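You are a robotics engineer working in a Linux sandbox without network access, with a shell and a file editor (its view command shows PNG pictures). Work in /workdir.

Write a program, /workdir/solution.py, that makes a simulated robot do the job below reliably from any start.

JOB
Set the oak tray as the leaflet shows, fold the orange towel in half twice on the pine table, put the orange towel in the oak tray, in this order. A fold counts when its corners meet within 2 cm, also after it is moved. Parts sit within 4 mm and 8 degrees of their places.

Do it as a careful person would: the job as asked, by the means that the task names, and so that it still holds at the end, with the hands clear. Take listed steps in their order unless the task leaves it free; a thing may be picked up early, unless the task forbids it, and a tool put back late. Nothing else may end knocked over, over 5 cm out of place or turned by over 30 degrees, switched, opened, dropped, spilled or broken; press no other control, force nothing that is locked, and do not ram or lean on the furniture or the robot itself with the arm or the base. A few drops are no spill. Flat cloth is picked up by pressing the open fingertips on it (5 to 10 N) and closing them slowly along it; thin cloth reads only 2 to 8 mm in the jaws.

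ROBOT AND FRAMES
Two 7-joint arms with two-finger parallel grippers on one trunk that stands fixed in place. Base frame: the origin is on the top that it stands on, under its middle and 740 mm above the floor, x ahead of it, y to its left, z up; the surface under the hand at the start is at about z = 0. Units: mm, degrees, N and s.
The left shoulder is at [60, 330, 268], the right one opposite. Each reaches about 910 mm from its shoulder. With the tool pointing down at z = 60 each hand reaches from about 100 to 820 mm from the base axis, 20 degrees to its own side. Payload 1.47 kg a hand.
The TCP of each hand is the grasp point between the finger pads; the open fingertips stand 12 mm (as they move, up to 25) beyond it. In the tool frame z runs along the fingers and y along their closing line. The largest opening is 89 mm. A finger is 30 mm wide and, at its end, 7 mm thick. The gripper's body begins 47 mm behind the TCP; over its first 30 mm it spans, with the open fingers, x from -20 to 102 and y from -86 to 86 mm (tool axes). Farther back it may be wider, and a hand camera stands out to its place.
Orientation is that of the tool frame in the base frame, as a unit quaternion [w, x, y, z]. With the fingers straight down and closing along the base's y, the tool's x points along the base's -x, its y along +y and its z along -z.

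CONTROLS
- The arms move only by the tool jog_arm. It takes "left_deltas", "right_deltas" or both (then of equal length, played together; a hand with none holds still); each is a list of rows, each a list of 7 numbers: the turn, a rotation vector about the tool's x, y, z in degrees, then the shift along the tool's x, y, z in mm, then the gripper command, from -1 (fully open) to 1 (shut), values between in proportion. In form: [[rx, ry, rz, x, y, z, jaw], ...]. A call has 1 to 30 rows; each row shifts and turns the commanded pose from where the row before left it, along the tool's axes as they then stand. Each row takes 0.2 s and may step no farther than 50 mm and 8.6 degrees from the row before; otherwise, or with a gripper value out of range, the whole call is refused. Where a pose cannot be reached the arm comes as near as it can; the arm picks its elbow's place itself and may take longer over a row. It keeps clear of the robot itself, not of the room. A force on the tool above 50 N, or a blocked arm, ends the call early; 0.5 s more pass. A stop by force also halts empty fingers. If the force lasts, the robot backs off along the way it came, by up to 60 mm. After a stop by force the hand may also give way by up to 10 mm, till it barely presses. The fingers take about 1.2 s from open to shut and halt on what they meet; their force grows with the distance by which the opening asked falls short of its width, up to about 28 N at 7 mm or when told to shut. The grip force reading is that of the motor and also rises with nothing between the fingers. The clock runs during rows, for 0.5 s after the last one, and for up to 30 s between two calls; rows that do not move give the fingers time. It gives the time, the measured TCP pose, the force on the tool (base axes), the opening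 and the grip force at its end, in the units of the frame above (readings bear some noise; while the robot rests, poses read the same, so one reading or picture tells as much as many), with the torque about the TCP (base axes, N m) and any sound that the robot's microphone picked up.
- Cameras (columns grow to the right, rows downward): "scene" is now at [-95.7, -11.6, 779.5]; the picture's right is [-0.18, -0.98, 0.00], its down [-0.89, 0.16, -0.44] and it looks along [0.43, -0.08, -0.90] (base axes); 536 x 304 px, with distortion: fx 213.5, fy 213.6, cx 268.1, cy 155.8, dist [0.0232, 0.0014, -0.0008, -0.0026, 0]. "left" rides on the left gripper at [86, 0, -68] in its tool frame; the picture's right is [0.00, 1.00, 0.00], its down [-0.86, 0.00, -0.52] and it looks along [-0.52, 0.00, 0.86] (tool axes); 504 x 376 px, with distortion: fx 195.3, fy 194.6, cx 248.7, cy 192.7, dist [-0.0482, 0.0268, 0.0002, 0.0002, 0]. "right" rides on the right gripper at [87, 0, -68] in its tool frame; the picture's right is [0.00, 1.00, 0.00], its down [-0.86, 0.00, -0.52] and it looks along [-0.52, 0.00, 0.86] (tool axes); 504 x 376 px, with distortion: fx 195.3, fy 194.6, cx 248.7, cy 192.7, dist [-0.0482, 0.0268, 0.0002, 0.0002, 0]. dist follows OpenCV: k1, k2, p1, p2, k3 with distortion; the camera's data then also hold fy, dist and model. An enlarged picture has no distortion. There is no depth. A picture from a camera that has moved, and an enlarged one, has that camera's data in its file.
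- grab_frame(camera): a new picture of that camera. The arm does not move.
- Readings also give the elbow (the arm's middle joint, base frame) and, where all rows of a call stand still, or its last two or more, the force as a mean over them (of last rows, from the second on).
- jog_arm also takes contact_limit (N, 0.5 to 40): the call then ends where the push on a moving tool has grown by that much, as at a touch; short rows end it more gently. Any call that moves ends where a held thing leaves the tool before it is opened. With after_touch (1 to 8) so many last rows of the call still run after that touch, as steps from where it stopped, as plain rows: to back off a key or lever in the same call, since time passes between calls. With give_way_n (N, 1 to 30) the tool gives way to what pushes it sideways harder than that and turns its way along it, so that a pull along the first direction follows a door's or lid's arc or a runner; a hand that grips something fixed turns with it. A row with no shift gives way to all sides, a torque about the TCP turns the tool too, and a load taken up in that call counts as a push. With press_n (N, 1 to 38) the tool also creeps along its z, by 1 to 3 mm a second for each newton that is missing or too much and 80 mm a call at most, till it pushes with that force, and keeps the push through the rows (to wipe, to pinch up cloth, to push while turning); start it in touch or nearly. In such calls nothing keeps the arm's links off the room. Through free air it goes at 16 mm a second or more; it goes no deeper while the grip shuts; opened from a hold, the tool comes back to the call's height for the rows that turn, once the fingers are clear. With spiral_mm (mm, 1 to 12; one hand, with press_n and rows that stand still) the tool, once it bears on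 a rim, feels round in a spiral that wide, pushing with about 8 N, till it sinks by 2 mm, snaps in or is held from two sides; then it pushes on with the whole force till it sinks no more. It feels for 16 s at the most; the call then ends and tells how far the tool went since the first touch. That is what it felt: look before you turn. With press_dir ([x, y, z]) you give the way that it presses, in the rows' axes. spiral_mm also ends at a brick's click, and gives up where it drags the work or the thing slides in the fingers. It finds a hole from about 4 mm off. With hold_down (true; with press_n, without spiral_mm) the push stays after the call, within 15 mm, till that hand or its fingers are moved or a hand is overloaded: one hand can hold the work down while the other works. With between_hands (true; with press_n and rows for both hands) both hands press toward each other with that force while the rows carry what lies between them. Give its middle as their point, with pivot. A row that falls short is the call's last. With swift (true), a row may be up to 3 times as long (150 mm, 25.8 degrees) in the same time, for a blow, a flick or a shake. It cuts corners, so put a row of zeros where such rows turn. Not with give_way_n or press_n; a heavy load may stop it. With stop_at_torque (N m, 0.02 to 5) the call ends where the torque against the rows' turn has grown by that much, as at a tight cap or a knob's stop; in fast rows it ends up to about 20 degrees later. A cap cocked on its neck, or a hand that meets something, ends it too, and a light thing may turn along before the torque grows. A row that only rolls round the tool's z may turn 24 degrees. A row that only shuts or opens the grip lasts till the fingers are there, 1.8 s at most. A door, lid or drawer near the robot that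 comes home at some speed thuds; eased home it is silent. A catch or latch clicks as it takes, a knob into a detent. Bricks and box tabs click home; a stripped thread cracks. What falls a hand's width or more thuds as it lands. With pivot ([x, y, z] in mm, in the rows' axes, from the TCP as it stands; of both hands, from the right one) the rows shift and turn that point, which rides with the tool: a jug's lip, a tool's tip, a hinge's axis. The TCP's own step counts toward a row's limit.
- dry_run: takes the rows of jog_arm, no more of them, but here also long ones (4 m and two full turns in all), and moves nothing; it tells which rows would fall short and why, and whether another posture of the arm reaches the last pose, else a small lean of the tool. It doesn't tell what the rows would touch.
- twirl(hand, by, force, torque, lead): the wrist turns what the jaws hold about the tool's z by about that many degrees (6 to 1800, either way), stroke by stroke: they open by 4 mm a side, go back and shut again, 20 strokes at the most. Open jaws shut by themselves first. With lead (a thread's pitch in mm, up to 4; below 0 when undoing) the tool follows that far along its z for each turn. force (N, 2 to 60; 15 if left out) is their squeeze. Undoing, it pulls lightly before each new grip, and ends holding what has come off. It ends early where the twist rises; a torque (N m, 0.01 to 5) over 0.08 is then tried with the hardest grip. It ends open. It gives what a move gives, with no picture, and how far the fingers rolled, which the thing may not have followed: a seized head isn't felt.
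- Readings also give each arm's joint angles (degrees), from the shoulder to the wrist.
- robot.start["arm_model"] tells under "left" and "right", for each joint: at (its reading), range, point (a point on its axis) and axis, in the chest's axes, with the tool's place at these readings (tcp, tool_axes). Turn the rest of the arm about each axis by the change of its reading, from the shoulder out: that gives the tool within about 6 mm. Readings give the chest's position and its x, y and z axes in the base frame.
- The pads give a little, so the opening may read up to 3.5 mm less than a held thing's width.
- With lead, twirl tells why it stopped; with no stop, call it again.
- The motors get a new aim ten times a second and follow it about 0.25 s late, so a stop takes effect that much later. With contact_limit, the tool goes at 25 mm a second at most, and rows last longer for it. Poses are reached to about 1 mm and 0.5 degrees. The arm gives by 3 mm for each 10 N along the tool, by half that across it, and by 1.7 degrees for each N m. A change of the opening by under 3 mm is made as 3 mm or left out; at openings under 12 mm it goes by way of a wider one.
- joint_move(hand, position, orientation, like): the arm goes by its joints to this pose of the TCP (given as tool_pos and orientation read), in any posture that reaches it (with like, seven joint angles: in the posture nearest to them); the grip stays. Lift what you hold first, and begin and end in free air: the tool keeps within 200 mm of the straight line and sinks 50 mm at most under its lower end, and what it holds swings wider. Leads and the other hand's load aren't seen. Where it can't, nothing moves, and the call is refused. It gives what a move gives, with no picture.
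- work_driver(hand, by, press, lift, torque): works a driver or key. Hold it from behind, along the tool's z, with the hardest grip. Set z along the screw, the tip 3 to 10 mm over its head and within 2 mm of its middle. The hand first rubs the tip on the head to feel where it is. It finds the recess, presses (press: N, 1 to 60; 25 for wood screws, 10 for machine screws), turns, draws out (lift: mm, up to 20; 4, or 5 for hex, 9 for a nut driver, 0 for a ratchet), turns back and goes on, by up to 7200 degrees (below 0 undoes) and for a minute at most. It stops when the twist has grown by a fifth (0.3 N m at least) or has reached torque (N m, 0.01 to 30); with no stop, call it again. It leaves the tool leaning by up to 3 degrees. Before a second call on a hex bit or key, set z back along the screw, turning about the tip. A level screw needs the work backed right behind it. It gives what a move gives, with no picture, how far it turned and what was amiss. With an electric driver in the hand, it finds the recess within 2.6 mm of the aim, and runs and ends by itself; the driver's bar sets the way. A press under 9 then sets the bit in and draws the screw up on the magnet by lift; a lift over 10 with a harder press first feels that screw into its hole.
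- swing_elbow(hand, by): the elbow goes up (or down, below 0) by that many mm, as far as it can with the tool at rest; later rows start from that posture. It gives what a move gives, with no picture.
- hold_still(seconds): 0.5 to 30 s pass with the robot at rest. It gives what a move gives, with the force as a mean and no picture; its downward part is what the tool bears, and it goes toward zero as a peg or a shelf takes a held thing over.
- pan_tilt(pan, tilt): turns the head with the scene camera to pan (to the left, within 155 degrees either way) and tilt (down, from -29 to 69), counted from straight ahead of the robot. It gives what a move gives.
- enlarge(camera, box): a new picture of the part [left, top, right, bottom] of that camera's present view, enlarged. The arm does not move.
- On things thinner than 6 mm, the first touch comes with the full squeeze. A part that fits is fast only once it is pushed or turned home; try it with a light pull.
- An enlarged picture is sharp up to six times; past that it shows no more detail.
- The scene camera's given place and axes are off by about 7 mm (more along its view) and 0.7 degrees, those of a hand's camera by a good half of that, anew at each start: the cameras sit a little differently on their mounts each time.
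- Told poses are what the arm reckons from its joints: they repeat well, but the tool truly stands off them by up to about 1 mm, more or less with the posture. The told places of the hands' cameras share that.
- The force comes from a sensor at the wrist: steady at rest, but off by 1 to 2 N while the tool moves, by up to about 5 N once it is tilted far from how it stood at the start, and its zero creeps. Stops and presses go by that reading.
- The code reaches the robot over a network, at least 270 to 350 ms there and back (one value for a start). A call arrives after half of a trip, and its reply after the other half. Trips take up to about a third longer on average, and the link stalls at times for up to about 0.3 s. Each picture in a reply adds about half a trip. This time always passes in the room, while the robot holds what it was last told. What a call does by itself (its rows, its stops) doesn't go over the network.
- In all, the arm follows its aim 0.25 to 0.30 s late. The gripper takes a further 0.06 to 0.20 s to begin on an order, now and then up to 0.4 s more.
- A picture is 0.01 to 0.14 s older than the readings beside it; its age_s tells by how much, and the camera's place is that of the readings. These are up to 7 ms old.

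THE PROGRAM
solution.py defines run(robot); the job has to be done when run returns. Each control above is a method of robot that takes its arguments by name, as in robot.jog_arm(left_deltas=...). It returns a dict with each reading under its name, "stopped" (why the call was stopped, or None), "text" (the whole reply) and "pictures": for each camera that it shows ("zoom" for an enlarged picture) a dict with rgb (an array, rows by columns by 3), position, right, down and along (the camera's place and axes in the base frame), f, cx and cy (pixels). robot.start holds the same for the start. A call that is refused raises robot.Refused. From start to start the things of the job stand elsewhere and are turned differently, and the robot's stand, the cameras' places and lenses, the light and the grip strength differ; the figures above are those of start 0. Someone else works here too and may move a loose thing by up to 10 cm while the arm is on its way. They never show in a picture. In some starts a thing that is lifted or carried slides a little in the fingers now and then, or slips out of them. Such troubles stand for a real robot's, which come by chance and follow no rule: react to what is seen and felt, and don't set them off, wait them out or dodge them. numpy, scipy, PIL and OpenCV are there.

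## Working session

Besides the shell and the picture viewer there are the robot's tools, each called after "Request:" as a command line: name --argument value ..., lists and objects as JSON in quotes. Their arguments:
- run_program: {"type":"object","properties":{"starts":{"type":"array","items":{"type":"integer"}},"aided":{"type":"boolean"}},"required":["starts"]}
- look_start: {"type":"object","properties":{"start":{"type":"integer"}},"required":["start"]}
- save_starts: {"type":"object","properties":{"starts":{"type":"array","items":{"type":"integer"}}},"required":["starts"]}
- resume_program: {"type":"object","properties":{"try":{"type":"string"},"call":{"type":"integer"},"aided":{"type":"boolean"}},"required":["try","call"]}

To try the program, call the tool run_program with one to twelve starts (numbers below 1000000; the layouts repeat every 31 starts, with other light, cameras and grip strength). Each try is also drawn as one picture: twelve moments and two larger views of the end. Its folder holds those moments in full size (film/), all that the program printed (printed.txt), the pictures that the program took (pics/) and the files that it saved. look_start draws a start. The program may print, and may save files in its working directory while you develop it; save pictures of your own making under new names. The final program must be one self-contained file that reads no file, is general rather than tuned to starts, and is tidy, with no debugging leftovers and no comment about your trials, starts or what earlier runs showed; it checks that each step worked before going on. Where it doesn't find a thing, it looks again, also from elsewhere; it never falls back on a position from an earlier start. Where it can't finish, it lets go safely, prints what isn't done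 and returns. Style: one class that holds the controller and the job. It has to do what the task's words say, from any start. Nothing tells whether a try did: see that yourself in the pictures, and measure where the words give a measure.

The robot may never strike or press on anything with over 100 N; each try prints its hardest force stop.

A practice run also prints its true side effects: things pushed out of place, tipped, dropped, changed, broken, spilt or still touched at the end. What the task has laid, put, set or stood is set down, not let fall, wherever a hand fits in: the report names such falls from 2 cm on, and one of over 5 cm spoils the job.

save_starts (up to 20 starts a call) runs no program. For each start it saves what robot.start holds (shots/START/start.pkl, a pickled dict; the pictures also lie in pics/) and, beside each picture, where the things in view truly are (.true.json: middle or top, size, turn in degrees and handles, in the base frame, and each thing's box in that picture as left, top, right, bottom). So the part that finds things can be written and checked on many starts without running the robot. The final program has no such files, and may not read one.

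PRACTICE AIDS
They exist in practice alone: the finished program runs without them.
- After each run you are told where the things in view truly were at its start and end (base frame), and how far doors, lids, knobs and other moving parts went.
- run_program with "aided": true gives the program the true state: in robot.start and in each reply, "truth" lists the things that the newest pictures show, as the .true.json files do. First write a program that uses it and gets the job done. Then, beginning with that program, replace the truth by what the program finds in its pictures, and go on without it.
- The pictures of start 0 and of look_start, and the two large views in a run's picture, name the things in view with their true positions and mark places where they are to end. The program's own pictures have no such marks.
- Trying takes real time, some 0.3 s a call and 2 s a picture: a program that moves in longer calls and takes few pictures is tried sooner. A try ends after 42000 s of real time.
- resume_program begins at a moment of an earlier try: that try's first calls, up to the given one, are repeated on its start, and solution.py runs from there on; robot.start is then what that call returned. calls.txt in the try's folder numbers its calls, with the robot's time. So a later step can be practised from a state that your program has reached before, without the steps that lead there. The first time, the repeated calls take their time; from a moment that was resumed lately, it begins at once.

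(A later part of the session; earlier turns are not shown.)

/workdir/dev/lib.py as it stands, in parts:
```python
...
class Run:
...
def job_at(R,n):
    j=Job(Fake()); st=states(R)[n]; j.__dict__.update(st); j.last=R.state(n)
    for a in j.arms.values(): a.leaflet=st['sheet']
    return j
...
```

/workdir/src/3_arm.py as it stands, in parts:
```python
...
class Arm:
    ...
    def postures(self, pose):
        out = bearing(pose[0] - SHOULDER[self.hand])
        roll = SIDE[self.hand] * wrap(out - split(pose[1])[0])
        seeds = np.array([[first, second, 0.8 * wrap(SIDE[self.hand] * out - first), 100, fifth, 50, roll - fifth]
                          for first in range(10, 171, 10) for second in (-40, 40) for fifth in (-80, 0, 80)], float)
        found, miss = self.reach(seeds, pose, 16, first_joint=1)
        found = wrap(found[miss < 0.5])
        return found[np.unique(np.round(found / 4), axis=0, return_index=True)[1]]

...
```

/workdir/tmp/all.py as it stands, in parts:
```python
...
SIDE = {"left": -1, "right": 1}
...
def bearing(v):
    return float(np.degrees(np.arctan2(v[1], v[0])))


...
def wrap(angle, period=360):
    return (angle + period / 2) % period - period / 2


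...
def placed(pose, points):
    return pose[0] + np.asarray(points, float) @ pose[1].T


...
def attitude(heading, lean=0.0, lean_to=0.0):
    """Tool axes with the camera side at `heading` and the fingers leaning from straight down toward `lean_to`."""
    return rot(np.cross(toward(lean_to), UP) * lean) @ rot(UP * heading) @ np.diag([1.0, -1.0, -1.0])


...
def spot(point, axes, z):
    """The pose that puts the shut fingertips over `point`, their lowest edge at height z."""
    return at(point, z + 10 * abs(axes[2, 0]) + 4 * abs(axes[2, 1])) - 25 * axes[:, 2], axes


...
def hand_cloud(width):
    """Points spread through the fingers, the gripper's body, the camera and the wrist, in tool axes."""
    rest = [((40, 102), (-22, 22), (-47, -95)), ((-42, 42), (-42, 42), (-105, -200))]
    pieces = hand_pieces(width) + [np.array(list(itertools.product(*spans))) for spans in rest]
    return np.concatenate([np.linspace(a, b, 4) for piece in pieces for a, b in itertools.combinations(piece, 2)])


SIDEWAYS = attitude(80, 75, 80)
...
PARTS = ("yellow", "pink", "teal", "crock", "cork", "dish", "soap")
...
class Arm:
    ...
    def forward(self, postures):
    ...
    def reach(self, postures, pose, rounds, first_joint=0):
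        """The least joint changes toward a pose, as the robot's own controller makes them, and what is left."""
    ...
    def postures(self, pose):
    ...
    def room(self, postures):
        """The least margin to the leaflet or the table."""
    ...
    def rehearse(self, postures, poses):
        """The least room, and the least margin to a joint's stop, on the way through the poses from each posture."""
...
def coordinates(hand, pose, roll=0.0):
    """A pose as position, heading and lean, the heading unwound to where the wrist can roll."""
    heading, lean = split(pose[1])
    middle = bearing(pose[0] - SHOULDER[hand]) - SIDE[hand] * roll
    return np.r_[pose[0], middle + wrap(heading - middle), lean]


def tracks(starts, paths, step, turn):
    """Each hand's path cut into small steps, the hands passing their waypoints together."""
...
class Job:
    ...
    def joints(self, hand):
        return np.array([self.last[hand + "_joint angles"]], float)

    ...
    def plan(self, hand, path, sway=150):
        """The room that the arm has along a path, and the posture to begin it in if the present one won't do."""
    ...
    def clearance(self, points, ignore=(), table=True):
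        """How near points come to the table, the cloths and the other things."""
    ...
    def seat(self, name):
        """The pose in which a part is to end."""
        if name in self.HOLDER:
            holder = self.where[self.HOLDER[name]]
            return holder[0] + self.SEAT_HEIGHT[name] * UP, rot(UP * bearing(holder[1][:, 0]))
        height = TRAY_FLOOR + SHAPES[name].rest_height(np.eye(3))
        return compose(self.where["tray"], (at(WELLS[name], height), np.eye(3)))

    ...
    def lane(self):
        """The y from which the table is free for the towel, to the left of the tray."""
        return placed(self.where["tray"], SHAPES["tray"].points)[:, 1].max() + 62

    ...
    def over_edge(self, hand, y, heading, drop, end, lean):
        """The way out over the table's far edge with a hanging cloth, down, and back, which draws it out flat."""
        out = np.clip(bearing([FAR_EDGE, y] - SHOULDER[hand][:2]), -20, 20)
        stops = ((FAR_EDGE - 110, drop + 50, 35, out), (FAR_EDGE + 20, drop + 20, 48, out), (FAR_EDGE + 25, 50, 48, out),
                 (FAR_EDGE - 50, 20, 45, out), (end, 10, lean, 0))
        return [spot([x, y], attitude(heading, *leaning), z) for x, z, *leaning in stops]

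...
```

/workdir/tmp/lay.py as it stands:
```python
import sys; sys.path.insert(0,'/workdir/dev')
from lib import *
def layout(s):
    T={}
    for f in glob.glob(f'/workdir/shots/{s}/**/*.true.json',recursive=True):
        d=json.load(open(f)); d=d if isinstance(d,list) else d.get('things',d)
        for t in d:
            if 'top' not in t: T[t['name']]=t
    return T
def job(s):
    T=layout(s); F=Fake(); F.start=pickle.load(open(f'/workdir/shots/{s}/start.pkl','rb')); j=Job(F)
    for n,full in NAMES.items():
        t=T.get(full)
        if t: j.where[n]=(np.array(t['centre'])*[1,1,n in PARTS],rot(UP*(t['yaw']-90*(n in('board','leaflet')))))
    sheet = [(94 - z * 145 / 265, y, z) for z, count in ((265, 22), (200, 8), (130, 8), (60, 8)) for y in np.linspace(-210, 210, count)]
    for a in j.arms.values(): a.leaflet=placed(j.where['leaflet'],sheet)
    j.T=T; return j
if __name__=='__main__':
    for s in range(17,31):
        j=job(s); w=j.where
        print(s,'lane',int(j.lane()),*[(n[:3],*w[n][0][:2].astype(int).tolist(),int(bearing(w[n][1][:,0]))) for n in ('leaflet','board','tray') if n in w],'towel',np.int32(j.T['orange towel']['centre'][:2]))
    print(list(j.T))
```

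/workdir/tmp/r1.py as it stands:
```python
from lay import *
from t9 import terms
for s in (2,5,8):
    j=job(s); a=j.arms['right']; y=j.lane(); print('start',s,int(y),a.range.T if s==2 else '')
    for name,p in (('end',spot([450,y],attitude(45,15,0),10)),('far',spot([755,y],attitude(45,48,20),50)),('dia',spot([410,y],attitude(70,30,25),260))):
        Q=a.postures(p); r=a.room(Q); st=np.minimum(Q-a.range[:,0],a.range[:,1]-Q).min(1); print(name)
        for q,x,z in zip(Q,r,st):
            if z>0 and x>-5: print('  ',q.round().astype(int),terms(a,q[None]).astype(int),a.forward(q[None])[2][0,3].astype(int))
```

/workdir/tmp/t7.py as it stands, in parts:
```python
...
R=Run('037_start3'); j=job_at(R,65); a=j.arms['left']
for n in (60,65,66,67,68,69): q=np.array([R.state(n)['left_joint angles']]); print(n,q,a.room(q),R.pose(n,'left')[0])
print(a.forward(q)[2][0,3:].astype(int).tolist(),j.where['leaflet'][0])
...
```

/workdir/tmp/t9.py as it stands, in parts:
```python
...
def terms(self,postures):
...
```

```bash
cd /workdir; python3 tmp/r1.py
```

```text
start 2 -16 [[-175. -116. -175.   25. -175.    3. -175.]
 [ 175.  118.  175.  181.  175.  178.  175.]]
end
   [ 10  22  30 130 -49  27  35] [ 24   8 135 155 132] [ 206 -277  522]
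   [ 20  20  20 131 -42  24  31] [ 21  16 129 155 130] [ 193 -262  525]
   [ 30  19  10 131 -36  22  26] [ 19  21 123 155 129] [ 181 -249  527]
   [ 40  19   0 132 -29  20  22] [ 17  23 116 155 127] [ 170 -237  528]
   [ 50  19 -10 133 -22  19  16] [ 16  23 110 155 126] [ 159 -225  528]
   [ 60  20 -19 133 -13  18  10] [ 15  23 102 155 124] [ 147 -212  527]
   [ 70  21 -28 133  -3  17   2] [ 14  23  94 155 122] [ 133 -198  524]
   [ 80  24 -37 133  10  17  -7] [ 14  23  83 155 120] [ 117 -181  519]
   [ 90  28 -45 132  25  19 -18] [ 16  23  71 155 118] [  97 -161  510]
   [100  34 -55 131  42  24 -30] [ 21  23  54 155 116] [  69 -135  492]
   [110  47 -66 128  61  34 -42] [ 31  24  26 155 115] [ 26 -99 453]
   [ 150 -112  -80  128 -118  111   43] [  4  24 102 155  26] [ 323 -422  166]
   [150 -65 -99 126 -90  69  52] [ 25  24 159 155 135] [ 319 -419  383]
   [ 160  -40 -116  127  -73   45   48] [ 15  24 157 155 135] [ 269 -356  478]
   [ 170  -30 -129  128  -64   36   44] [  5  24 149 155 135] [ 240 -320  504]
far
   [ 160  -68 -121   88 -118   32   50] [ 15  20 185 377  85] [ 340 -383  353]
   [ 170  -58 -138   86 -111   21   58] [  5  16 177 377  93] [ 330 -342  391]
dia
   [ 10 -27  33 141   9  34 -33] [ 31  12 154 207 323] [ -38 -318  548]
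   [ 20 -25  24 141   1  34 -26] [ 31  20 157 207 324] [ -22 -337  553]
   [ 30 -23  14 141  -7  34 -20] [ 31  25 161 207 326] [  -7 -353  557]
   [ 40 -23   5 140 -14  35 -15] [ 32  27 165 207 327] [   7 -368  558]
   [ 50 -23  -4 140 -20  36 -11] [ 33  27 169 207 329] [  21 -382  558]
   [ 60 -23 -14 140 -27  37  -6] [ 34  27 173 207 331] [  36 -395  557]
   [ 70 -24 -23 139 -33  39  -2] [ 36  27 176 207 333] [  52 -408  554]
   [ 80 -26 -31 139 -39  42   2] [ 39  27 177 207 335] [  71 -423  550]
   [ 90 -29 -39 138 -45  45   7] [ 42  27 178 207 337] [  93 -438  543]
   [100 -34 -47 137 -52  50  12] [ 44  27 179 207 339] [ 120 -455  531]
   [110 -41 -53 136 -60  57  16] [ 45  27 179 207 342] [ 156 -473  510]
   [120 -50 -56 135 -68  67  21] [ 46  27 178 207 337] [ 201 -487  476]
   [130 -63 -58 134 -77  81  25] [ 45  27 174 207 286] [ 253 -491  426]
   [140 -77 -56 134 -85  96  27] [ 35  27 167 207 222] [ 301 -476  362]
   [150 -91 -51 133 -94 111  27] [ 25  23 157 207 158] [ 334 -441  297]
   [ 160   45 -123  138   44   45  -58] [ 15  27 147 207 323] [ -99 -225  496]
   [ 170   36 -130  139   31   39  -49] [  5  27 148 207 322] [ -77 -264  523]
start 5 55 
end
   [ 10  33  39 117 -56  38  43] [ 35  -1 159 162 134] [ 245 -263  491]
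   [ 20  29  28 118 -47  33  38] [ 30  13 149 162 133] [ 224 -243  500]
   [ 30  27  17 119 -39  30  34] [ 27  27 140 162 131] [ 206 -227  505]
   [ 40  26   7 120 -31  27  28] [ 24  38 131 162 129] [ 190 -212  508]
   [ 50  26  -3 121 -23  25  23] [ 22  45 121 162 128] [ 174 -198  509]
   [ 60  26 -13 121 -14  24  16] [ 21  49 111 162 125] [ 158 -183  508]
   [ 70  28 -23 121  -3  23   8] [ 20  48 100 162 123] [ 140 -168  505]
   [ 80  30 -32 121   9  24   0] [ 21  47  86 162 121] [ 119 -151  498]
   [ 90  34 -42 120  24  25 -11] [ 22  44  70 162 119] [  95 -131  487]
   [100  42 -53 119  41  30 -22] [ 27  42  48 162 117] [  63 -107  465]
   [110  55 -66 117  61  42 -34] [ 39  38  13 162 116] [ 18 -75 417]
   [ 170  -52 -114  115  -77   57   52] [  5  59 167 162 135] [ 308 -324  432]
far
   [ 60  64 -36  77  82   6 -69] [  3  -5  76 384  59] [ 227 -101  360]
   [ 170  -73 -119   79 -117   38   48] [  5  58 196 384  83] [ 351 -334  330]
dia
   [ 10 -15  40 130  -5  34 -15] [ 31   8 171 214 327] [  15 -303  561]
   [ 20 -14  30 130 -11  35 -11] [ 32  22 174 214 329] [  27 -313  563]
   [ 30 -12  21 130 -15  35  -8] [ 32  36 177 214 330] [  37 -321  564]
   [ 40 -12  11 130 -18  36  -6] [ 33  48 180 214 331] [  45 -328  565]
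   [ 50 -12   2 130 -22  37  -3] [ 34  56 182 214 332] [  54 -334  565]
   [ 60 -12  -8 130 -25  37  -1] [ 34  60 184 214 333] [  62 -340  565]
   [ 70 -12 -17 129 -28  38   1] [ 35  61 187 214 334] [  70 -346  565]
   [ 80 -13 -26 129 -31  39   3] [ 36  61 188 214 335] [  79 -352  564]
   [ 90 -14 -36 129 -35  41   6] [ 38  61 190 214 336] [  90 -359  562]
   [100 -16 -44 128 -39  42   9] [ 39  61 192 214 338] [ 104 -368  559]
   [110 -19 -53 128 -44  45  12] [ 42  61 194 214 340] [ 122 -378  555]
   [120 -25 -60 127 -51  50  17] [ 47  61 197 214 342] [ 148 -392  545]
   [130 -34 -65 126 -61  58  22] [ 45  61 200 214 345] [ 189 -409  524]
   [140 -48 -67 124 -72  71  27] [ 35  61 201 214 341] [ 246 -423  480]
   [150 -66 -64 124 -84  88  30] [ 25  61 197 214 271] [ 306 -417  410]
   [160 -83 -58 124 -96 107  30] [ 15  61 186 214 193] [ 345 -386  332]
   [ 170   23 -122  130   12   35  -28] [  5  61 162 214 324] [ -19 -270  548]
start 8 59 
end
   [ 10  34  40 116 -56  39  44] [ 36  19 144 155 135] [ 247 -262  488]
   [ 20  30  29 117 -48  34  39] [ 31  34 136 155 133] [ 226 -242  498]
   [ 30  28  18 118 -40  30  34] [ 27  48 127 155 131] [ 208 -225  504]
   [ 40  26   7 119 -32  28  29] [ 25  59 119 155 130] [ 191 -210  507]
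   [ 50  26  -3 120 -23  26  23] [ 23  66 110 155 128] [ 175 -196  507]
   [ 60  27 -13 120 -14  24  16] [ 21  67 100 155 126] [ 158 -182  506]
   [ 70  28 -22 121  -3  24   9] [ 21  66  89 155 123] [ 140 -167  503]
   [ 80  31 -32 120   9  24   0] [ 21  65  77 155 121] [ 119 -150  497]
   [ 90  35 -42 120  24  26 -10] [ 23  63  61 155 119] [  94 -130  486]
   [100  42 -53 118  41  31 -22] [ 28  62  40 155 117] [  62 -105  463]
   [110  56 -66 116  61  42 -33] [ 39  59   6 155 116] [ 18 -74 415]
   [ 170  -54 -113  114  -79   59   53] [  5  77 161 155 135] [ 312 -325  425]
far
   [ 10  57  25  76 -95  16  57] [ 13  -4 162 376  92] [ 324 -261  386]
   [ 20  55   8  76 -84   8  57] [  5   4 149 376  92] [ 310 -230  394]
   [ 60  64 -36  76  80   6 -68] [  3   4  63 376  58] [ 227 -101  359]
   [ 170  -74 -117   79 -118   39   48] [  5  74 185 376  83] [ 352 -334  324]
dia
   [ 10 -15  40 130  -6  34 -14] [ 31  32 165 206 328] [  19 -302  561]
   [ 20 -13  31 130 -11  35 -11] [ 32  46 168 206 329] [  30 -312  563]
   [ 30 -12  21 129 -15  35  -8] [ 32  61 170 206 330] [  39 -319  564]
   [ 40 -11  12 129 -19  36  -5] [ 33  72 173 206 331] [  48 -326  565]
   [ 50 -11   2 129 -22  37  -3] [ 34  79 175 206 332] [  55 -331  565]
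   [ 60 -11  -7 129 -25  37  -1] [ 34  81 177 206 333] [  63 -337  565]
   [ 70 -11 -17 129 -28  38   1] [ 35  81 179 206 334] [  71 -342  565]
   [ 80 -12 -26 128 -31  39   3] [ 36  81 181 206 335] [  80 -348  564]
   [ 90 -13 -35 128 -34  41   6] [ 38  81 184 206 336] [  90 -355  563]
   [100 -15 -44 128 -38  42   8] [ 39  81 187 206 338] [ 103 -363  560]
   [110 -18 -53 127 -43  45  12] [ 42  81 188 206 340] [ 120 -373  556]
   [120 -23 -60 126 -50  49  16] [ 46  81 190 206 342] [ 145 -386  547]
   [130 -32 -66 125 -59  56  21] [ 45  81 192 206 345] [ 184 -403  528]
   [140 -46 -67 124 -71  69  27] [ 35  81 191 206 347] [ 241 -418  487]
   [150 -64 -65 123 -83  87  30] [ 25  81 185 206 278] [ 302 -415  417]
   [160 -81 -59 123 -95 105  30] [ 15  80 171 206 199] [ 343 -385  338]
   [ 170   22 -122  130   10   35  -26] [  5  81 156 206 324] [ -15 -271  550]
```

```bash
cd /workdir; cat > tmp/r2.py <<'P'
from lay import *
def best(a,h,path):
    Q=a.postures(path[0])
    if not len(Q): return -99,0
    r=a.rehearse(Q,tracks({h:coordinates(h,path[0])},{h:path[1:]},50,12)[h]); k=np.minimum(r[0],r[1]*1.5).argmax()
    return f"{r[0,k]:4.0f}/{r[1,k]:3.0f}@{Q[k,0]:3.0f}"
for s in (2,7,18,17):
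    j=job(s); a=j.arms['right']; y=j.lane(); print('start',s,int(y))
    for lean in (20,28,35,42):
        print(lean,*[best(a,'right',[spot([x,y],attitude(45,l,t),z) for x,z,l in ((620,330,lean),(750,300,lean),(752,50,lean),(680,20,lean-5),(450,10,10))]) for t in (-10,10,25,40,60)],sep=' | ')
P
python3 tmp/r2.py
```

```text
start 2 -16
20 |  -14/-39@ 30 |   -2/-24@160 |  -10/  0@ 40 |  -17/-24@ 70 |  -19/-39@ 10
28 |   -6/ 20@ 40 |   13/ -1@150 |   13/ -1@150 |   13/ -0@150 |   12/ -4@150
35 |   -4/ 20@ 40 |   -1/  6@ 40 |   19/ 14@140 |   20/ 16@140 |   18/ 12@140
42 |   -2/ 17@ 40 |   18/ 12@140 |   22/ 20@140 |   21/ 18@140 |   21/ 16@130
start 7 12
20 |  -14/-48@ 50 |  -16/-38@ 10 |   -7/-34@ 50 |  -13/-25@ 70 |  -19/-49@ 40
28 |  -61/-101@170 |   -0/ 19@ 40 |    0/ 17@ 50 |   -1/ 19@ 50 |   -6/  5@ 40
35 |   -1/ 25@ 40 |    3/  9@ 40 |    3/  5@ 50 |    2/ 11@ 50 |   -3/ 24@ 50
42 |    0/ 21@ 40 |    2/  5@ 20 |   28/ 12@140 |   31/ 17@140 |   30/ 15@140
start 18 70
20 |  -40/-86@ 30 |  -22/-50@ 20 |  -27/-54@ 70 |  -24/-54@ 70 |  -36/-65@ 20
28 |  -25/-55@ 20 |   -8/-29@ 70 |   -5/ -1@ 50 |  -60/-97@ 80 |  -25/-36@ 10
35 |  -16/-29@ 80 |    1/ 14@ 60 |    2/ 10@ 60 |    0/ 14@ 60 |   -7/ 14@ 50
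42 |   -4/ 20@ 50 |    3/  5@ 50 |    2/  2@ 90 |    2/  6@ 70 |   -3/ 24@ 60
start 17 79
20 |  -43/-84@ 70 |  -24/-65@ 70 |  -15/-42@ 50 |  -12/-44@ 10 |  -22/-71@ 40
28 |  -19/-41@ 40 |    4/-35@ 60 |    7/-24@ 50 |    5/-25@ 40 |    0/-45@ 10
35 |  -21/-26@ 50 |   14/ 15@ 60 |   16/ 13@ 70 |   14/ 18@ 70 |    5/ 11@ 10
42 |    8/ 15@ 60 |   15/  9@ 40 |   10/ 10@100 |   17/ 10@ 80 |    9/ 24@ 60
```

```bash
cd /workdir; cat > tmp/r3.py <<'P'
from r2 import *
P
sed -i 's/^for s in (2,7,18,17):/for s in (2,7,18,17) if __name__=="__main__" else ():/' tmp/r2.py; cat >> tmp/r3.py <<'P'
for s in (21,5,18,17):
    j=job(s); a=j.arms['right']; y=j.lane(); print('start',s,int(y))
    for lean in (42,50,58):
        print(lean,*[best(a,'right',[spot([x,y],attitude(45,l,t),z) for x,z,l in ((620,330,lean),(750,300,lean),(752,50,lean),(680,20,lean-5),(450,10,e))]) for t in (30,45,60) for e in (15,30)],sep=' | ')
P
python3 tmp/r3.py
```

```text
start 21 40
42 |    7/  7@100 |    7/-10@100 |    9/ 13@ 70 |    5/  3@ 90 |    4/ 21@ 60 |    4/  7@ 60
50 |   54/ 12@140 |   54/ 12@140 |   37/ 19@140 |   37/ 19@140 |   26/ 17@140 |   26/ 17@140
58 |   32/ 19@140 |   32/ 19@140 |    9/  5@ 70 |    3/  4@ 90 |    5/ 19@ 60 |    5/  9@ 60
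start 5 55
42 |    6/  3@ 90 |   55/ -3@150 |    4/ 12@ 70 |    2/  3@ 90 |   -1/ 21@ 60 |   -1/  6@ 60
50 |   52/-11@150 |   52/-12@150 |   42/ 11@140 |   42/ 11@140 |   26/ 13@140 |   26/ 10@140
58 |   45/ 12@140 |   45/ 12@140 |    7/ 19@140 |    7/ 19@140 |    1/ 18@ 60 |    1/  8@ 60
start 18 70
42 |    2/  4@ 90 |   -4/ -1@100 |    2/ 12@ 70 |   -2/  4@ 90 |   -3/ 21@ 60 |   -3/  5@ 60
50 |   48/ -4@150 |   48/ -4@150 |    2/ 10@ 80 |    1/  1@ 90 |   -2/ 19@ 60 |   -2/  6@ 60
58 |   51/  0@150 |   51/  0@150 |    3/  3@ 70 |   -2/  1@ 90 |   -1/ 18@ 60 |   -1/  7@ 60
start 17 79
42 |    8/ 15@100 |    8/  2@100 |   15/ 11@ 70 |   12/  4@ 90 |    9/ 22@ 60 |    8/ 10@ 70
50 |   70/ -1@150 |   70/ -1@150 |   16/ 15@ 90 |    8/ 10@100 |   11/ 23@ 70 |   11/ 10@ 70
58 |   52/  0@150 |   52/  0@150 |   14/ 13@ 90 |    7/  8@100 |   11/ 22@ 70 |   11/ 11@ 70
```

```bash
cd /workdir; cat > tmp/r4.py <<'P'
from lay import *
from t9 import terms
R=Run('040_start2'); j=job_at(R,100); a=j.arms['right']; jt=job(2)
print(j.where['leaflet'][0],bearing(j.where['leaflet'][1][:,0]),jt.where['leaflet'][0],bearing(jt.where['leaflet'][1][:,0]),j.lane())
for n in range(86,109):
    r=R.log[n]
    if 'right_tool_pos' in r and r['call']!='grab_frame':
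        q=np.array([r['right_joint angles']]); print(n,r['call'],np.int32(r['right_tool_pos']),np.int32(q[0]),terms(a,q).astype(int),terms(jt.arms['right'],q)[1],r['stopped'])
P
python3 tmp/r4.py
```

```text
[169.7 -58.    0. ] 0.21596718478901006 [172. -58.   0.] 1.0 -17.026318922049683
86 jog_arm [491 -10 217] [  32    6  -15  134  102   63 -139] [ 35  21 161 253 140] 25.0 None
87 jog_arm [477 -23 366] [ 22 -14  14 120  -4  44 -30] [ 42  16 219 319 404] 21.0 None
88 jog_arm [678 -21  52] [ 18  41   7 100 -23   8 -25] [  6  -3 171 353  90] 0.0 None
89 jog_arm [678 -21  52] [ 18  41   7 100 -22   8 -25] [  6  -3 171 353  90] 0.0 None
90 jog_arm [678 -21  52] [ 18  41   7 100 -22   8 -25] [  6  -3 171 353  90] 0.0 None
91 jog_arm [678 -21  52] [ 18  41   7 100 -23   8 -25] [  6  -3 171 353  90] 0.0 None
92 jog_arm [678 -21  52] [ 18  41   7 100 -22   8 -25] [  6  -3 171 353  90] 0.0 None
94 jog_arm [678 -21  52] [ 18  41   7 100 -22   8 -25] [  6  -3 171 353  90] 0.0 None
96 joint_move [678 -21  52] [ 18  41   7 100 -22   8 -25] [  6  -3 171 353  90] 0.0 None
97 jog_arm [678 -21  52] [ 18  41   7 100 -22   8 -25] [  6  -3 171 353  90] 0.0 None
98 jog_arm [678 -21  52] [ 18  41   7 100 -22   8 -25] [  6  -3 171 353  90] 0.0 None
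99 jog_arm [678 -21  52] [ 18  41   7 100 -22   8 -25] [  6  -3 171 353  90] 0.0 None
100 jog_arm [678 -21  52] [ 18  41   7 100 -22   8 -25] [  6  -3 171 353  90] 0.0 None
101 jog_arm [678 -21  52] [ 18  41   7 100 -22   8 -25] [  6  -3 171 353  90] 0.0 None
102 jog_arm [606 -21 357] [ 19   4  12 104 -12  37  -6] [ 34  14 217 413 379] 19.0 None
103 joint_move [606 -22 356] [-40  21  81 102 -42  45  12] [ 43 -56 221 412 384] -51.0 None
104 jog_arm [606 -21 356] [-40  21  81 101 -42  45  11] [ 43 -56 221 412 384] -51.0 None
105 jog_arm [606 -20 356] [-40  21  81 101 -42  45  11] [ 43 -56 221 413 384] -51.0 None
106 jog_arm [467 -17  39] [-10  31  49 126 -68  33  45] [ 31 -23 159 172 132] -19.0 None
107 jog_arm [443 -16  39] [-10  30  52 127 -63  36  43] [ 34 -23 153 158 137] -19.0 None
108 jog_arm [442 -17  37] [-10  30  52 127 -63  36  44] [ 34 -23 153 157 136] -18.0 None
```

```bash
cd /workdir; cat > tmp/r5.py <<'P'
from lay import *
n=0
for d in sorted(glob.glob('runs/03[6-9]_*')+glob.glob('runs/040_*')):
    try: L=log(d)
    except Exception: continue
    for a,b in zip(L,L[1:]):
        if b['call']=='joint_move':
            prev=[r for r in L[:L.index(b)] if 'left_joint angles' in r][-1]
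            h=max(SIDE,key=lambda h:abs(np.array(b[h+'_joint angles'])-prev[h+'_joint angles']).max()); q=np.array(b[h+'_joint angles']); n+=1
            if abs(wrap(q[0],10))>1 or q[0]<5: print(d[5:],b['n'],h,np.int32(prev[h+'_joint angles']),np.int32(q),np.int32(b[h+'_tool_pos']))
print(n)
R=Run('040_start2'); j=job_at(R,102); print(j.plan('right',j.over_edge('right',j.lane(),45,280,450,15)))
P
python3 tmp/r5.py | tail -30
```

```text
038_start3 207 right [ 57  13 -39 117  10  52 -71] [ 57 -75 -55 161 -53  86 -28] [ 300 -351  149]
038_start5 148 right [ 39  22  12  97  -5  60 -45] [ 18 -18 -34 121 -10  73 -81] [ 438 -471  289]
038_start5 150 left [ 62 -38 -65 113 -34  85 -84] [ 157  -35 -120   98  -15   83   42] [464  93 159]
038_start5 212 right [ 20  29   8  91  -4  59 -57] [ 62  -5 -16 135  -2  50 -42] [348 -32 160]
038_start5 226 right [ 49  -4  -6 135   0  49  95] [ 48  30 -29  92  16  61  76] [597 -79 149]
038_start5 260 right [ 22  31   7  87  -4  61 -57] [ 66  -9 -28 139  -5  48 -50] [372 -88 150]
038_start5 298 right [ 26  30   3  88  -2  61 -58] [ 38  42 -19  71  14  68 -68] [649 -51 150]
038_start5 303 right [ 51  47 -46  73  33  72  68] [ 51 -32 -34 155 -22  54 100] [ 348 -240  149]
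038_start5 308 right [ 83 -48 -57 152 -43  66 -26] [ 107  -93  -61  147  -67  107 -102] [ 344 -226  160]
038_start5 329 right [ 97 -49 -64 147 -47  68 125] [ 47 -23 -17 150  -8  52  37] [ 344 -163  159]
038_start5 342 right [ 34  43 -16  66  12  71  19] [ 48  52 -45  65  35  75  69] [670 -67 149]
038_start9 95 right [ 16  17  23 109  -9  54 -49] [ 13  -1  -9 132   0  49 -72] [ 490 -303  149]
038_start9 100 right [  7  -2  -8 132   0  48  74] [ 37  13  -1 111   0  54  11] [478 -20 159]
038_start9 264 right [ 13   6  11 122  -2  51 -59] [ 48 -33 -32 156 -21  54 -48] [ 345 -249  149]
039_start12 100 right [ 78  26 -53 107  24  58 -75] [ 68  48 -38  67  28  74  28] [518 142 159]
039_start13 307 right [-12 -40  12 164  10  56  65] [ 77 -88 -57 157 -58 100  90] [ 309 -314  159]
039_start19 89 left [ 32 -21  -6 158  91  11  73] [ 58 -37 -60 119 -32  82 -62] [440 471 289]
039_start19 182 right [ 67  44 -56  86  38  69  65] [ 62  -7 -21 138  -3  48  96] [364 -69 150]
039_start19 226 right [ 78 -54 -56 155 -45  70 -26] [ 57 -44 -40 157 -30  62  -4] [ 330 -257  159]
039_start25 188 right [115 -39 -71 139 -42  62 -22] [ 83 -19 -45 142 -17  52  -9] [ 359 -112  159]
040_start15 45 right [ 16 -17 -32 121  -9  73 -82] [ 125  -24 -112  134   85   47 -144] [503 -65 188]
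040_start16 74 right [ 57 -37 -60 119 -32  82 -61] [ 132  -14 -130  135   83   62 -143] [ 503 -119  188]
040_start18 63 left [ 52 -28 -62 115 -25  79 -91] [ 18  21 -17  87   6  71 -81] [635 287 240]
040_start2 73 right [ 39 -24 -50 120 -19  76 -73] [  28   11  -23  135   96   72 -143] [504 -80 188]
040_start2 103 right [ 19   4  12 104 -12  37  -6] [-40  21  81 102 -42  45  12] [606 -22 356]
040_start27 75 right [ 21 -17 -36 120 -10  74 -80] [  77   25  -65  133  112   82 -138] [503 -15 188]
040_start4 63 left [ 55 -30 -63 114 -27  81 -89] [ 28  16 -23  95   6  69 -79] [607 247 239]
040_start4 74 right [ 33 -21 -45 121 -15  75 -76] [ 126  -27 -109  133   86   42 -144] [502 -45 188]
84
(np.float64(-2.667286301616059), array([140. , -20.7, -99. , 102. , -41.9,  45.3,  11.6]))
```

```bash
cd /workdir; cat > tmp/r6.py <<'P'
from lay import *
R=Run('040_start2'); j=job_at(R,102); a=j.arms['right']; path=j.over_edge('right',j.lane(),45,280,450,15); r,q=j.plan('right',path); now=j.joints('right')
print(a.rehearse(q[None],tracks({'right':coordinates('right',path[0])},{'right':path[1:]},50,12)['right']))
for s in np.linspace(0,1,11):
    b=now+s*(q-now); tcp,tool,pts,_=a.forward(b); print(round(s,1),(tcp[0]-path[0][0]).round(),a.room(b).round(),pts[0,3].round())
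P
python3 tmp/r6.py; grep -n "joint_move" runs/040_start2/calls.txt | cut -c1-260
```

```text
[[12.3]
 [-2.7]]
0.0 [0. 0. 1.] [14.] [ 128. -294.  556.]
0.1 [-8.  4. 29.] [21.] [ 115. -296.  559.]
0.2 [-16.   4.  57.] [24.] [ 103. -302.  561.]
0.3 [-23.   2.  82.] [24.] [  95. -312.  563.]
0.4 [-27.  -3. 102.] [24.] [  92. -325.  564.]
0.5 [-28.  -9. 113.] [24.] [  95. -339.  564.]
0.6 [-26. -15. 114.] [24.] [ 103. -352.  562.]
0.7 [-20. -17. 103.] [24.] [ 117. -362.  558.]
0.8 [-12. -16.  80.] [24.] [ 135. -368.  554.]
0.9 [ -5. -10.  45.] [24.] [ 156. -368.  547.]
1.0 [-0. -0.  0.] [24.] [ 179. -362.  539.]
73:73 161.6 s joint_move
96:96 203.9 s joint_move
103:103 220.9 s joint_move
```

```bash
cd /workdir; cat > tmp/r7.py <<'P'
from lay import *
def setj(s):
    j=job(s)
    for n in PARTS: j.where[n]=j.seat(n)
    return j
def ev(j,h,path,width=4,skip=0):
    a=j.arms[h]; Q=a.postures(path[0])
    if not len(Q): return 'none'
    tr=tracks({h:coordinates(h,path[0])},{h:path[1:]},50,12)[h]
    r=a.rehearse(Q,tr); k=np.minimum(np.minimum(r[0],r[1]*1.5),20+r[1]/10).argmax(); cl=hand_cloud(width)
    gap=j.clearance(np.concatenate([placed(p,cl) for p in tr]),table=False)
    return f"{r[0,k]:3.0f}/{r[1,k]:3.0f}@{Q[k,0]:3.0f} g{gap:3.0f}"
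if __name__=='__main__':
  for s in (26,2,7,21,5,18,17):
    j=setj(s); y=j.lane(); tail=np.array([525,y+60,150]); out=[]
    for lean,to,e in ((50,30,15),(50,40,15),(55,36,15),(45,36,15)):
        path=[(tail-130*SIDEWAYS[:,2],SIDEWAYS),(tail,SIDEWAYS)]+[spot([x,y],attitude(70,l,to),z) for x,z,l in ((470,330,30),(420,262,25),(600,205,40),(700,110,lean-5),(715,25,lean-5))]
        path+=[spot([x,y],attitude(45,l,to),z) for x,z,l in ((640,330,lean-5),(748,300,lean),(748,50,lean),(680,20,lean-8),(450,10,e))]
        out.append(ev(j,'right',path))
    print(s,int(y),*out,sep=' | ')
P
python3 tmp/r7.py
```

```text
26 | -73 |   1/ 16@120 g 25 |  17/  7@ 50 g 18 |   2/ 14@120 g 18 |  15/  5@ 40 g 24
2 | -16 | -20/ 37@ 80 g 18 |  -5/ -4@ 40 g 13 | -13/ 36@ 80 g 13 |  -6/ -7@ 30 g 17
7 | 12 |   5/  9@110 g 23 |   5/  9@110 g 17 |   5/  9@110 g 16 |   5/  9@110 g 22
21 | 40 |   1/  8@ 80 g 25 |   2/ 17@ 80 g 18 |   2/  4@ 80 g 18 |  10/  7@130 g 24
5 | 55 |   3/  5@ 80 g 20 |   4/ 15@ 80 g 14 |   3/  1@ 80 g 14 |   1/ 19@ 80 g 19
18 | 70 |  -0/  4@ 80 g 27 |   2/ 13@ 80 g 23 |   2/ -2@ 80 g 21 |  -2/ 17@ 80 g 28
17 | 79 |  15/  3@ 80 g 21 |  18/ 12@ 80 g 13 |  18/ -5@ 80 g 13 |  15/ 16@ 80 g 19
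```

```bash
cd /workdir; cat > tmp/r8.py <<'P'
from r7 import *
from t9 import terms
def trace(j,h,path,j1):
    a=j.arms[h]; Q=a.postures(path[0]); q=Q[[abs(Q[:,0]-j1).argmin()]]; print('Q',Q[:,0].round(),a.room(Q).round())
    for p0,p1 in zip(path[:1]+path,path):
        for p in tracks({h:coordinates(h,p0)},{h:[p1]},50,12)[h]: q,m=a.reach(q,p,3)
        print(p[0].round().astype(int),q[0].round().astype(int),terms(a,q).astype(int),a.forward(q)[2][0,3].astype(int))
if __name__=='__main__':
  for s in (2,5):
    j=setj(s); y=j.lane(); tail=np.array([525,y+60,150]); lean,to,e=50,36,15
    path=[(tail-130*SIDEWAYS[:,2],SIDEWAYS),(tail,SIDEWAYS)]+[spot([x,y],attitude(70,l,to),z) for x,z,l in ((470,330,30),(420,262,25),(600,205,40),(700,110,lean-5),(715,25,lean-5))]
    path+=[spot([x,y],attitude(45,l,to),z) for x,z,l in ((640,330,lean-5),(748,300,lean),(748,50,lean),(680,20,lean-8),(450,10,e))]
    trace(j,'right',path,140)
P
python3 tmp/r8.py
```

```text
Q [ 10.  10.  20.  20.  30.  30.  40.  40.  50.  50.  60.  70.  80. 110. 110. 120. 120. 130. 130. 130. 140. 140. 150. 150. 160. 160. 170. 170.] [  12.   -3.   19.    1.   23.    1.   25.   -5.   25.  -20.   24.   21.   11. -154.   27. -159.   27. -160.   -1.   27. -160.  -48.   26.   27.   24.   27.   21.   27.]
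[503 -81 184] [ 140 -175  -42  136 -107   91  -39] [ -59   27    5  242 -160] [ 132 -344  -20]
[525  43 150] [ 152 -168  -51  124 -117   73  -37] [ -52   27  -13  247 -152] [ 159 -337  -12]
[460 -24 357] [ 166 -100  -36  119 -105  127   14] [  9  13 152 302 118] [ 354 -371  258]
[411 -23 289] [ 165 -108  -40  129 -103  129   22] [  8  15 130 234  78] [ 350 -373  217]
[587 -26 231] [ 154 -121  -52  122 -130  103   -5] [ -5  23 110 331   3] [ 317 -411  143]
[686 -27 135] [ 153 -130  -59  108 -141   82  -17] [-14  24  78 363 -39] [ 295 -401  101]
[701 -27  50] [ 151 -137  -64  102 -147   72  -21] [-21  25  59 351 -69] [ 273 -394   70]
[626 -27 355] [ 165 -110  -38  108 -129  106   15] [  6  15 125 415  69] [ 348 -374  209]
[733 -28 324] [ 168 -111  -39   91 -135   89    4] [  5  13 115 484  61] [ 348 -359  201]
[733 -28  74] [ 158 -139  -54   97 -150   69   -2] [-23  23  35 380 -74] [ 274 -370   65]
[666 -27  46] [ 153 -145  -59  109 -152   82    1] [-29  25  37 322 -97] [ 248 -376   42]
[445 -21  37] [ 155 -148  -64  135 -145  127   21] [ -32   25   24  162 -110] [ 236 -361   30]
Q [ 10.  10.  20.  20.  30.  30.  40.  40.  50.  50.  60.  60.  70.  80.  90. 120. 120. 130. 130. 140. 140. 150. 150. 160. 160. 170. 170.] [   7.   -5.   21.    5.   34.   13.   45.   15.   52.    9.   55.  -15.   53.   47.   23. -139.   46. -153.   61. -156.    3.   40.   61.   39.   61.   39.   61.]
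[503  -8 184] [ 140 -171  -54  133 -113   81  -35] [ -55   61   29  255 -156] [ 146 -346  -16]
[525 115 150] [ 157 -158  -58  116 -119   60  -31] [ -42   61   31  256 -133] [ 203 -342    7]
[460  48 357] [ 173  -94  -42  110 -109  121   16] [  2  56 180 309 144] [ 357 -330  284]
[411  49 289] [ 172 -101  -46  120 -106  124   24] [  3  56 164 241 107] [ 356 -332  246]
[587  46 231] [ 161 -113  -57  113 -130   98    2] [  3  60 155 339  40] [ 340 -378  179]
[686  45 135] [ 161 -121  -63   99 -141   77   -9] [ -5  61 125 372  -3] [ 323 -372  136]
[701  45  50] [ 160 -127  -67   93 -146   68  -11] [-11  61 103 361 -34] [ 307 -367  106]
[626  45 355] [ 171 -104  -43  100 -130  101   20] [  4  57 162 424  97] [ 355 -339  236]
[733  44 324] [ 174 -105  -44   82 -136   84    9] [  1  55 150 493  89] [ 355 -322  229]
[733  44  74] [ 166 -131  -58   88 -150   64    7] [-15  60  81 390 -42] [ 303 -345   97]
[666  46  46] [ 161 -135  -63  100 -151   77   12] [-19  61  80 331 -63] [ 286 -358   77]
[445  52  37] [ 165 -136  -64  123 -138  120   32] [-20  60  63 169 -67] [ 284 -340   72]
```

```bash
cd /workdir; cat > tmp/r9.py <<'P'
from r7 import *
def ev2(j,h,path,lo=105,width=4):
    a=j.arms[h]; Q=a.postures(path[0]); Q=Q[Q[:,0]>lo]
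    if not len(Q): return 'none'
    tr=tracks({h:coordinates(h,path[0])},{h:path[1:]},50,12)[h]
    r=a.rehearse(Q,tr); k=np.minimum(np.minimum(r[0],r[1]+12),20+r[1]/10).argmax(); cl=hand_cloud(width)
    gap=j.clearance(np.concatenate([placed(p,cl) for p in tr]),table=False)
    return f"{r[0,k]:3.0f}/{r[1,k]:3.0f}@{Q[k,0]:3.0f} g{gap:3.0f}"
if __name__=='__main__':
  for lean,to in ((50,33),(55,33)):
   for s in (26,2,3,7,29,21,5,18,17):
    j=setj(s); y=j.lane(); tail=np.array([525,y+60,150]); e=25
    P=[[(tail-130*SIDEWAYS[:,2],SIDEWAYS),(tail,SIDEWAYS),spot([470,y],attitude(70,35,to),330)],
       [spot([x,y],attitude(70,l,to),z) for x,z,l in ((470,330,35),(425,262,35),(600,205,42),(700,110,lean-5),(710,25,lean-5))],
       [spot([x,y],attitude(45,l,to),z) for x,z,l in ((640,330,lean-5),(748,300,lean),(748,50,lean),(680,20,lean-5),(450,10,e))],
       [spot([575,y+15],attitude(90,20,to),z) for z in (90,0,90)]+[spot([x,y+15],attitude(90,l,to),z) for x,z,l in ((640,190,lean-5),(748,160,lean),(748,50,lean),(680,20,lean-5),(480,10,e))]]
    print(s,int(y),*[ev2(j,'right',p) for p in P],sep=' | ')
P
python3 tmp/r9.py
```

```text
26 | -73 |  52/ 25@120 g 68 |  50/ 27@110 g 34 |  41/ 20@130 g 18 |  52/ 14@140 g 30
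2 | -16 |  25/ 10@150 g 67 |  25/ 26@130 g 27 |  24/ 19@140 g 12 |  21/ 18@150 g 25
3 | -43 |  26/ 19@140 g 98 |  27/ 32@120 g 39 |  26/ 26@130 g 30 |  21/  5@150 g 34
7 | 12 |  35/ 14@130 g 67 |  33/ 22@130 g 33 |  32/ 19@140 g 16 |  25/  6@160 g 27
29 | 40 |  74/  6@150 g112 |  52/ 19@140 g 29 |  77/-19@150 g  7 |  58/ 11@160 g 26
21 | 40 |  55/  6@150 g 67 |  52/ 19@140 g 34 |  40/-20@150 g 17 |  53/ 10@160 g 30
5 | 55 |  60/  3@150 g 67 |  48/ 19@150 g 29 |  56/ -1@150 g 14 |  54/ -4@170 g 27
18 | 70 |  56/  2@140 g 70 |  51/ 16@150 g 34 |  41/-22@160 g 20 |  50/ -1@170 g 29
17 | 79 |  74/ -7@150 g 67 |  52/ 13@150 g 29 |  73/-14@160 g 14 |  62/ -0@170 g 26
26 | -73 |  52/ 25@120 g 68 |  36/ 25@110 g 27 |  39/ 18@120 g 16 |  46/ 13@140 g 24
2 | -16 |  25/ 10@150 g 67 |  24/ 25@120 g 20 |  23/ 19@130 g 11 |  21/ 18@150 g 11
3 | -43 |  26/ 19@140 g 98 |  27/ 30@120 g 36 |  27/ 24@130 g 27 |  23/  4@150 g 30
7 | 12 |  35/ 14@130 g 67 |  34/ 23@130 g 26 |  34/ 24@140 g 13 |  26/  8@160 g 20
29 | 40 |  74/  6@150 g112 |  38/ 21@140 g 20 |  63/-23@150 g  2 |  47/ 11@160 g 20
21 | 40 |  55/  6@150 g 67 |  38/ 21@140 g 28 |  42/-23@150 g 16 |  48/ 11@160 g 19
5 | 55 |  60/  3@150 g 67 |  32/ 18@150 g 22 |  54/ -8@150 g 13 |  55/ -2@170 g 14
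18 | 70 |  56/  2@140 g 70 |  35/ 17@150 g 30 |  52/  2@150 g 17 |  50/ -0@170 g 24
17 | 79 |  74/ -7@150 g 67 |  38/ 15@150 g 21 |  63/-21@160 g 12 |  55/  1@170 g 15
```

```bash
cd /workdir; cat > tmp/r10.py <<'P'
from r8 import *
for s in (21,17):
    j=setj(s); y=j.lane(); lean,to,e=52,33,25
    for j1 in (140,160):
      trace(j,'right',[spot([x,y],attitude(45,l,to),z) for x,z,l in ((640,330,lean-5),(748,300,lean),(748,50,lean),(680,20,lean-5),(450,10,e))],j1)
P
python3 tmp/r10.py
```

```text
Q [ 10.  20.  30.  40.  50.  60.  70.  80.  90. 100. 150. 160. 170.] [18. 32. 43. 51. 56. 56. 56. 56. 54. 50. 58. 58. 58.]
[625  30 355] [ 150  -22 -111  105  -45   24   18] [ 21  58 227 403 335] [ 194 -350  532]
[731  29 324] [ 167  -40 -127   85  -56   21   17] [  8  56 204 472 283] [ 275 -337  473]
[731  29  74] [ 189  -57 -163   73 -118   -3   86] [-14  38 165 367  86] [ 327 -271  384]
[665  30  45] [ 186  -51 -157   88 -126    4   94] [-11  44 173 303  73] [ 314 -281  415]
[441  34  37] [ 201  -24 -163  129  -71    8   59] [-26  52 127 131 110] [ 208 -256  515]
Q [ 10.  20.  30.  40.  50.  60.  70.  80.  90. 100. 150. 160. 170.] [18. 32. 43. 51. 56. 56. 56. 56. 54. 50. 58. 58. 58.]
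[625  30 355] [ 160  -15 -124  106  -30   20    8] [ 15  58 223 403 331] [ 173 -325  543]
[731  29 324] [ 173  -35 -138   87  -44   17   10] [  2  55 201 472 280] [ 262 -318  485]
[731  29  74] [ 211  -56 -197   84  -56  -21   46] [-36  20 141 367  54] [ 298 -203  392]
[665  30  45] [ 224  -51 -207  100  -48  -26   44] [-49  18 127 303  42] [ 261 -167  414]
[441  34  37] [ 221  -22 -183  132  -53    1   46] [-46  50 111 131 104] [ 183 -226  518]
Q [ 10.  20.  30.  40.  50.  60.  70.  80.  90. 160. 170.] [30. 42. 56. 70. 82. 90. 92. 90. 85. 97. 97.]
[625  69 355] [ 160  -26 -115   98  -53   29   25] [ 15  97 245 417 339] [ 217 -337  520]
[731  69 324] [ 173  -44 -127   79  -62   26   21] [  2  96 224 486 286] [ 289 -317  456]
[731  69  74] [ 189  -61 -156   72 -105    3   69] [-14  86 188 382  77] [ 332 -267  369]
[665  69  45] [ 189  -54 -155   85 -115    8   83] [-14  87 191 319  73] [ 318 -267  402]
[441  74  37] [ 193  -30 -149  123  -74   17   62] [-18  93 139 146 112] [ 235 -261  498]
Q [ 10.  20.  30.  40.  50.  60.  70.  80.  90. 160. 170.] [30. 42. 56. 70. 82. 90. 92. 90. 85. 97. 97.]
[625  69 355] [ 160  -26 -115   98  -53   29   25] [ 15  97 245 417 339] [ 217 -337  520]
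[731  69 324] [ 173  -44 -127   79  -62   26   21] [  2  96 224 486 286] [ 289 -317  456]
[731  69  74] [ 189  -61 -156   72 -105    3   69] [-14  86 188 382  77] [ 332 -267  369]
[665  69  45] [ 189  -54 -155   85 -115    8   83] [-14  87 191 319  73] [ 318 -267  402]
[441  74  37] [ 193  -30 -149  123  -74   17   62] [-18  93 139 146 112] [ 235 -261  498]
```

```bash
cd /workdir; sed -i 's/for second in (-40, 40) for fifth/for second in (-85, -35, 40) for fifth/' src/3_arm.py; sed -i 's/for lean,to in ((50,33),(55,33)):/for lean,to in ((50,33),(45,33)):/; s/(26,2,3,7,29,21,5,18,17)/(26,2,29,21,5,18,17)/; s/@{Q\[k,0\]:3.0f} g/@{Q[k,0]:3.0f},{Q[k,1]:3.0f} g/' tmp/r9.py; python3 tmp/r9.py
```

```text
26 | -73 |  52/ 25@120,-20 g 68 |  50/ 27@110,-58 g 34 |  41/ 20@130,-73 g 18 |  52/ 14@140,-51 g 30
2 | -16 |  25/ 10@150,-13 g 67 |  25/ 26@130,-65 g 27 |  24/ 19@140,-73 g 12 |  21/ 18@150,-55 g 25
29 | 40 |  74/  6@150,-18 g112 |  52/ 19@140,-59 g 29 |  47/ 17@150,-72 g  7 |  58/ 11@160,-61 g 26
21 | 40 |  55/  6@150,-18 g 67 |  52/ 19@140,-59 g 34 |  47/ 17@150,-72 g 17 |  53/ 10@160,-60 g 30
5 | 55 |  60/  3@150,-20 g 67 |  48/ 19@150,-69 g 29 |  53/ 15@150,-62 g 14 |  54/ -4@170,-47 g 27
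18 | 70 |  56/  2@140,-29 g 70 |  51/ 16@150,-63 g 34 |  41/-22@160,-25 g 20 |  50/ -1@170,-52 g 29
17 | 79 |  74/ -7@150,-23 g 67 |  52/ 13@150,-60 g 29 |  73/-14@160,-28 g 14 |  62/ -0@170,-56 g 26
26 | -73 |  52/ 25@120,-20 g 68 |  52/ 31@110,-58 g 36 |  52/ 31@130,-64 g 21 |  52/ 17@140,-51 g 37
2 | -16 |  25/ 10@150,-13 g 67 |  24/ 28@130,-65 g 36 |  23/ 24@140,-63 g 13 |  20/ 17@150,-55 g 34
29 | 40 |  74/  6@150,-18 g112 |  67/ 17@140,-59 g 36 |  67/ 15@150,-59 g 12 |  69/  9@160,-61 g 36
21 | 40 |  55/  6@150,-18 g 67 |  56/ 17@140,-59 g 43 |  55/ 15@150,-59 g 18 |  52/  9@160,-60 g 37
5 | 55 |  60/  3@150,-20 g 67 |  61/ 17@150,-69 g 38 |  50/-20@160,-25 g 15 |  55/ -3@170,-47 g 34
18 | 70 |  56/  2@140,-29 g 70 |  56/ 13@150,-63 g 35 |  47/ -9@160,-31 g 23 |  49/ -2@170,-52 g 38
17 | 79 |  74/ -7@150,-23 g 67 |  67/ 11@150,-60 g 36 |  73/ -4@160,-36 g 16 |  70/ -1@170,-56 g 33
```

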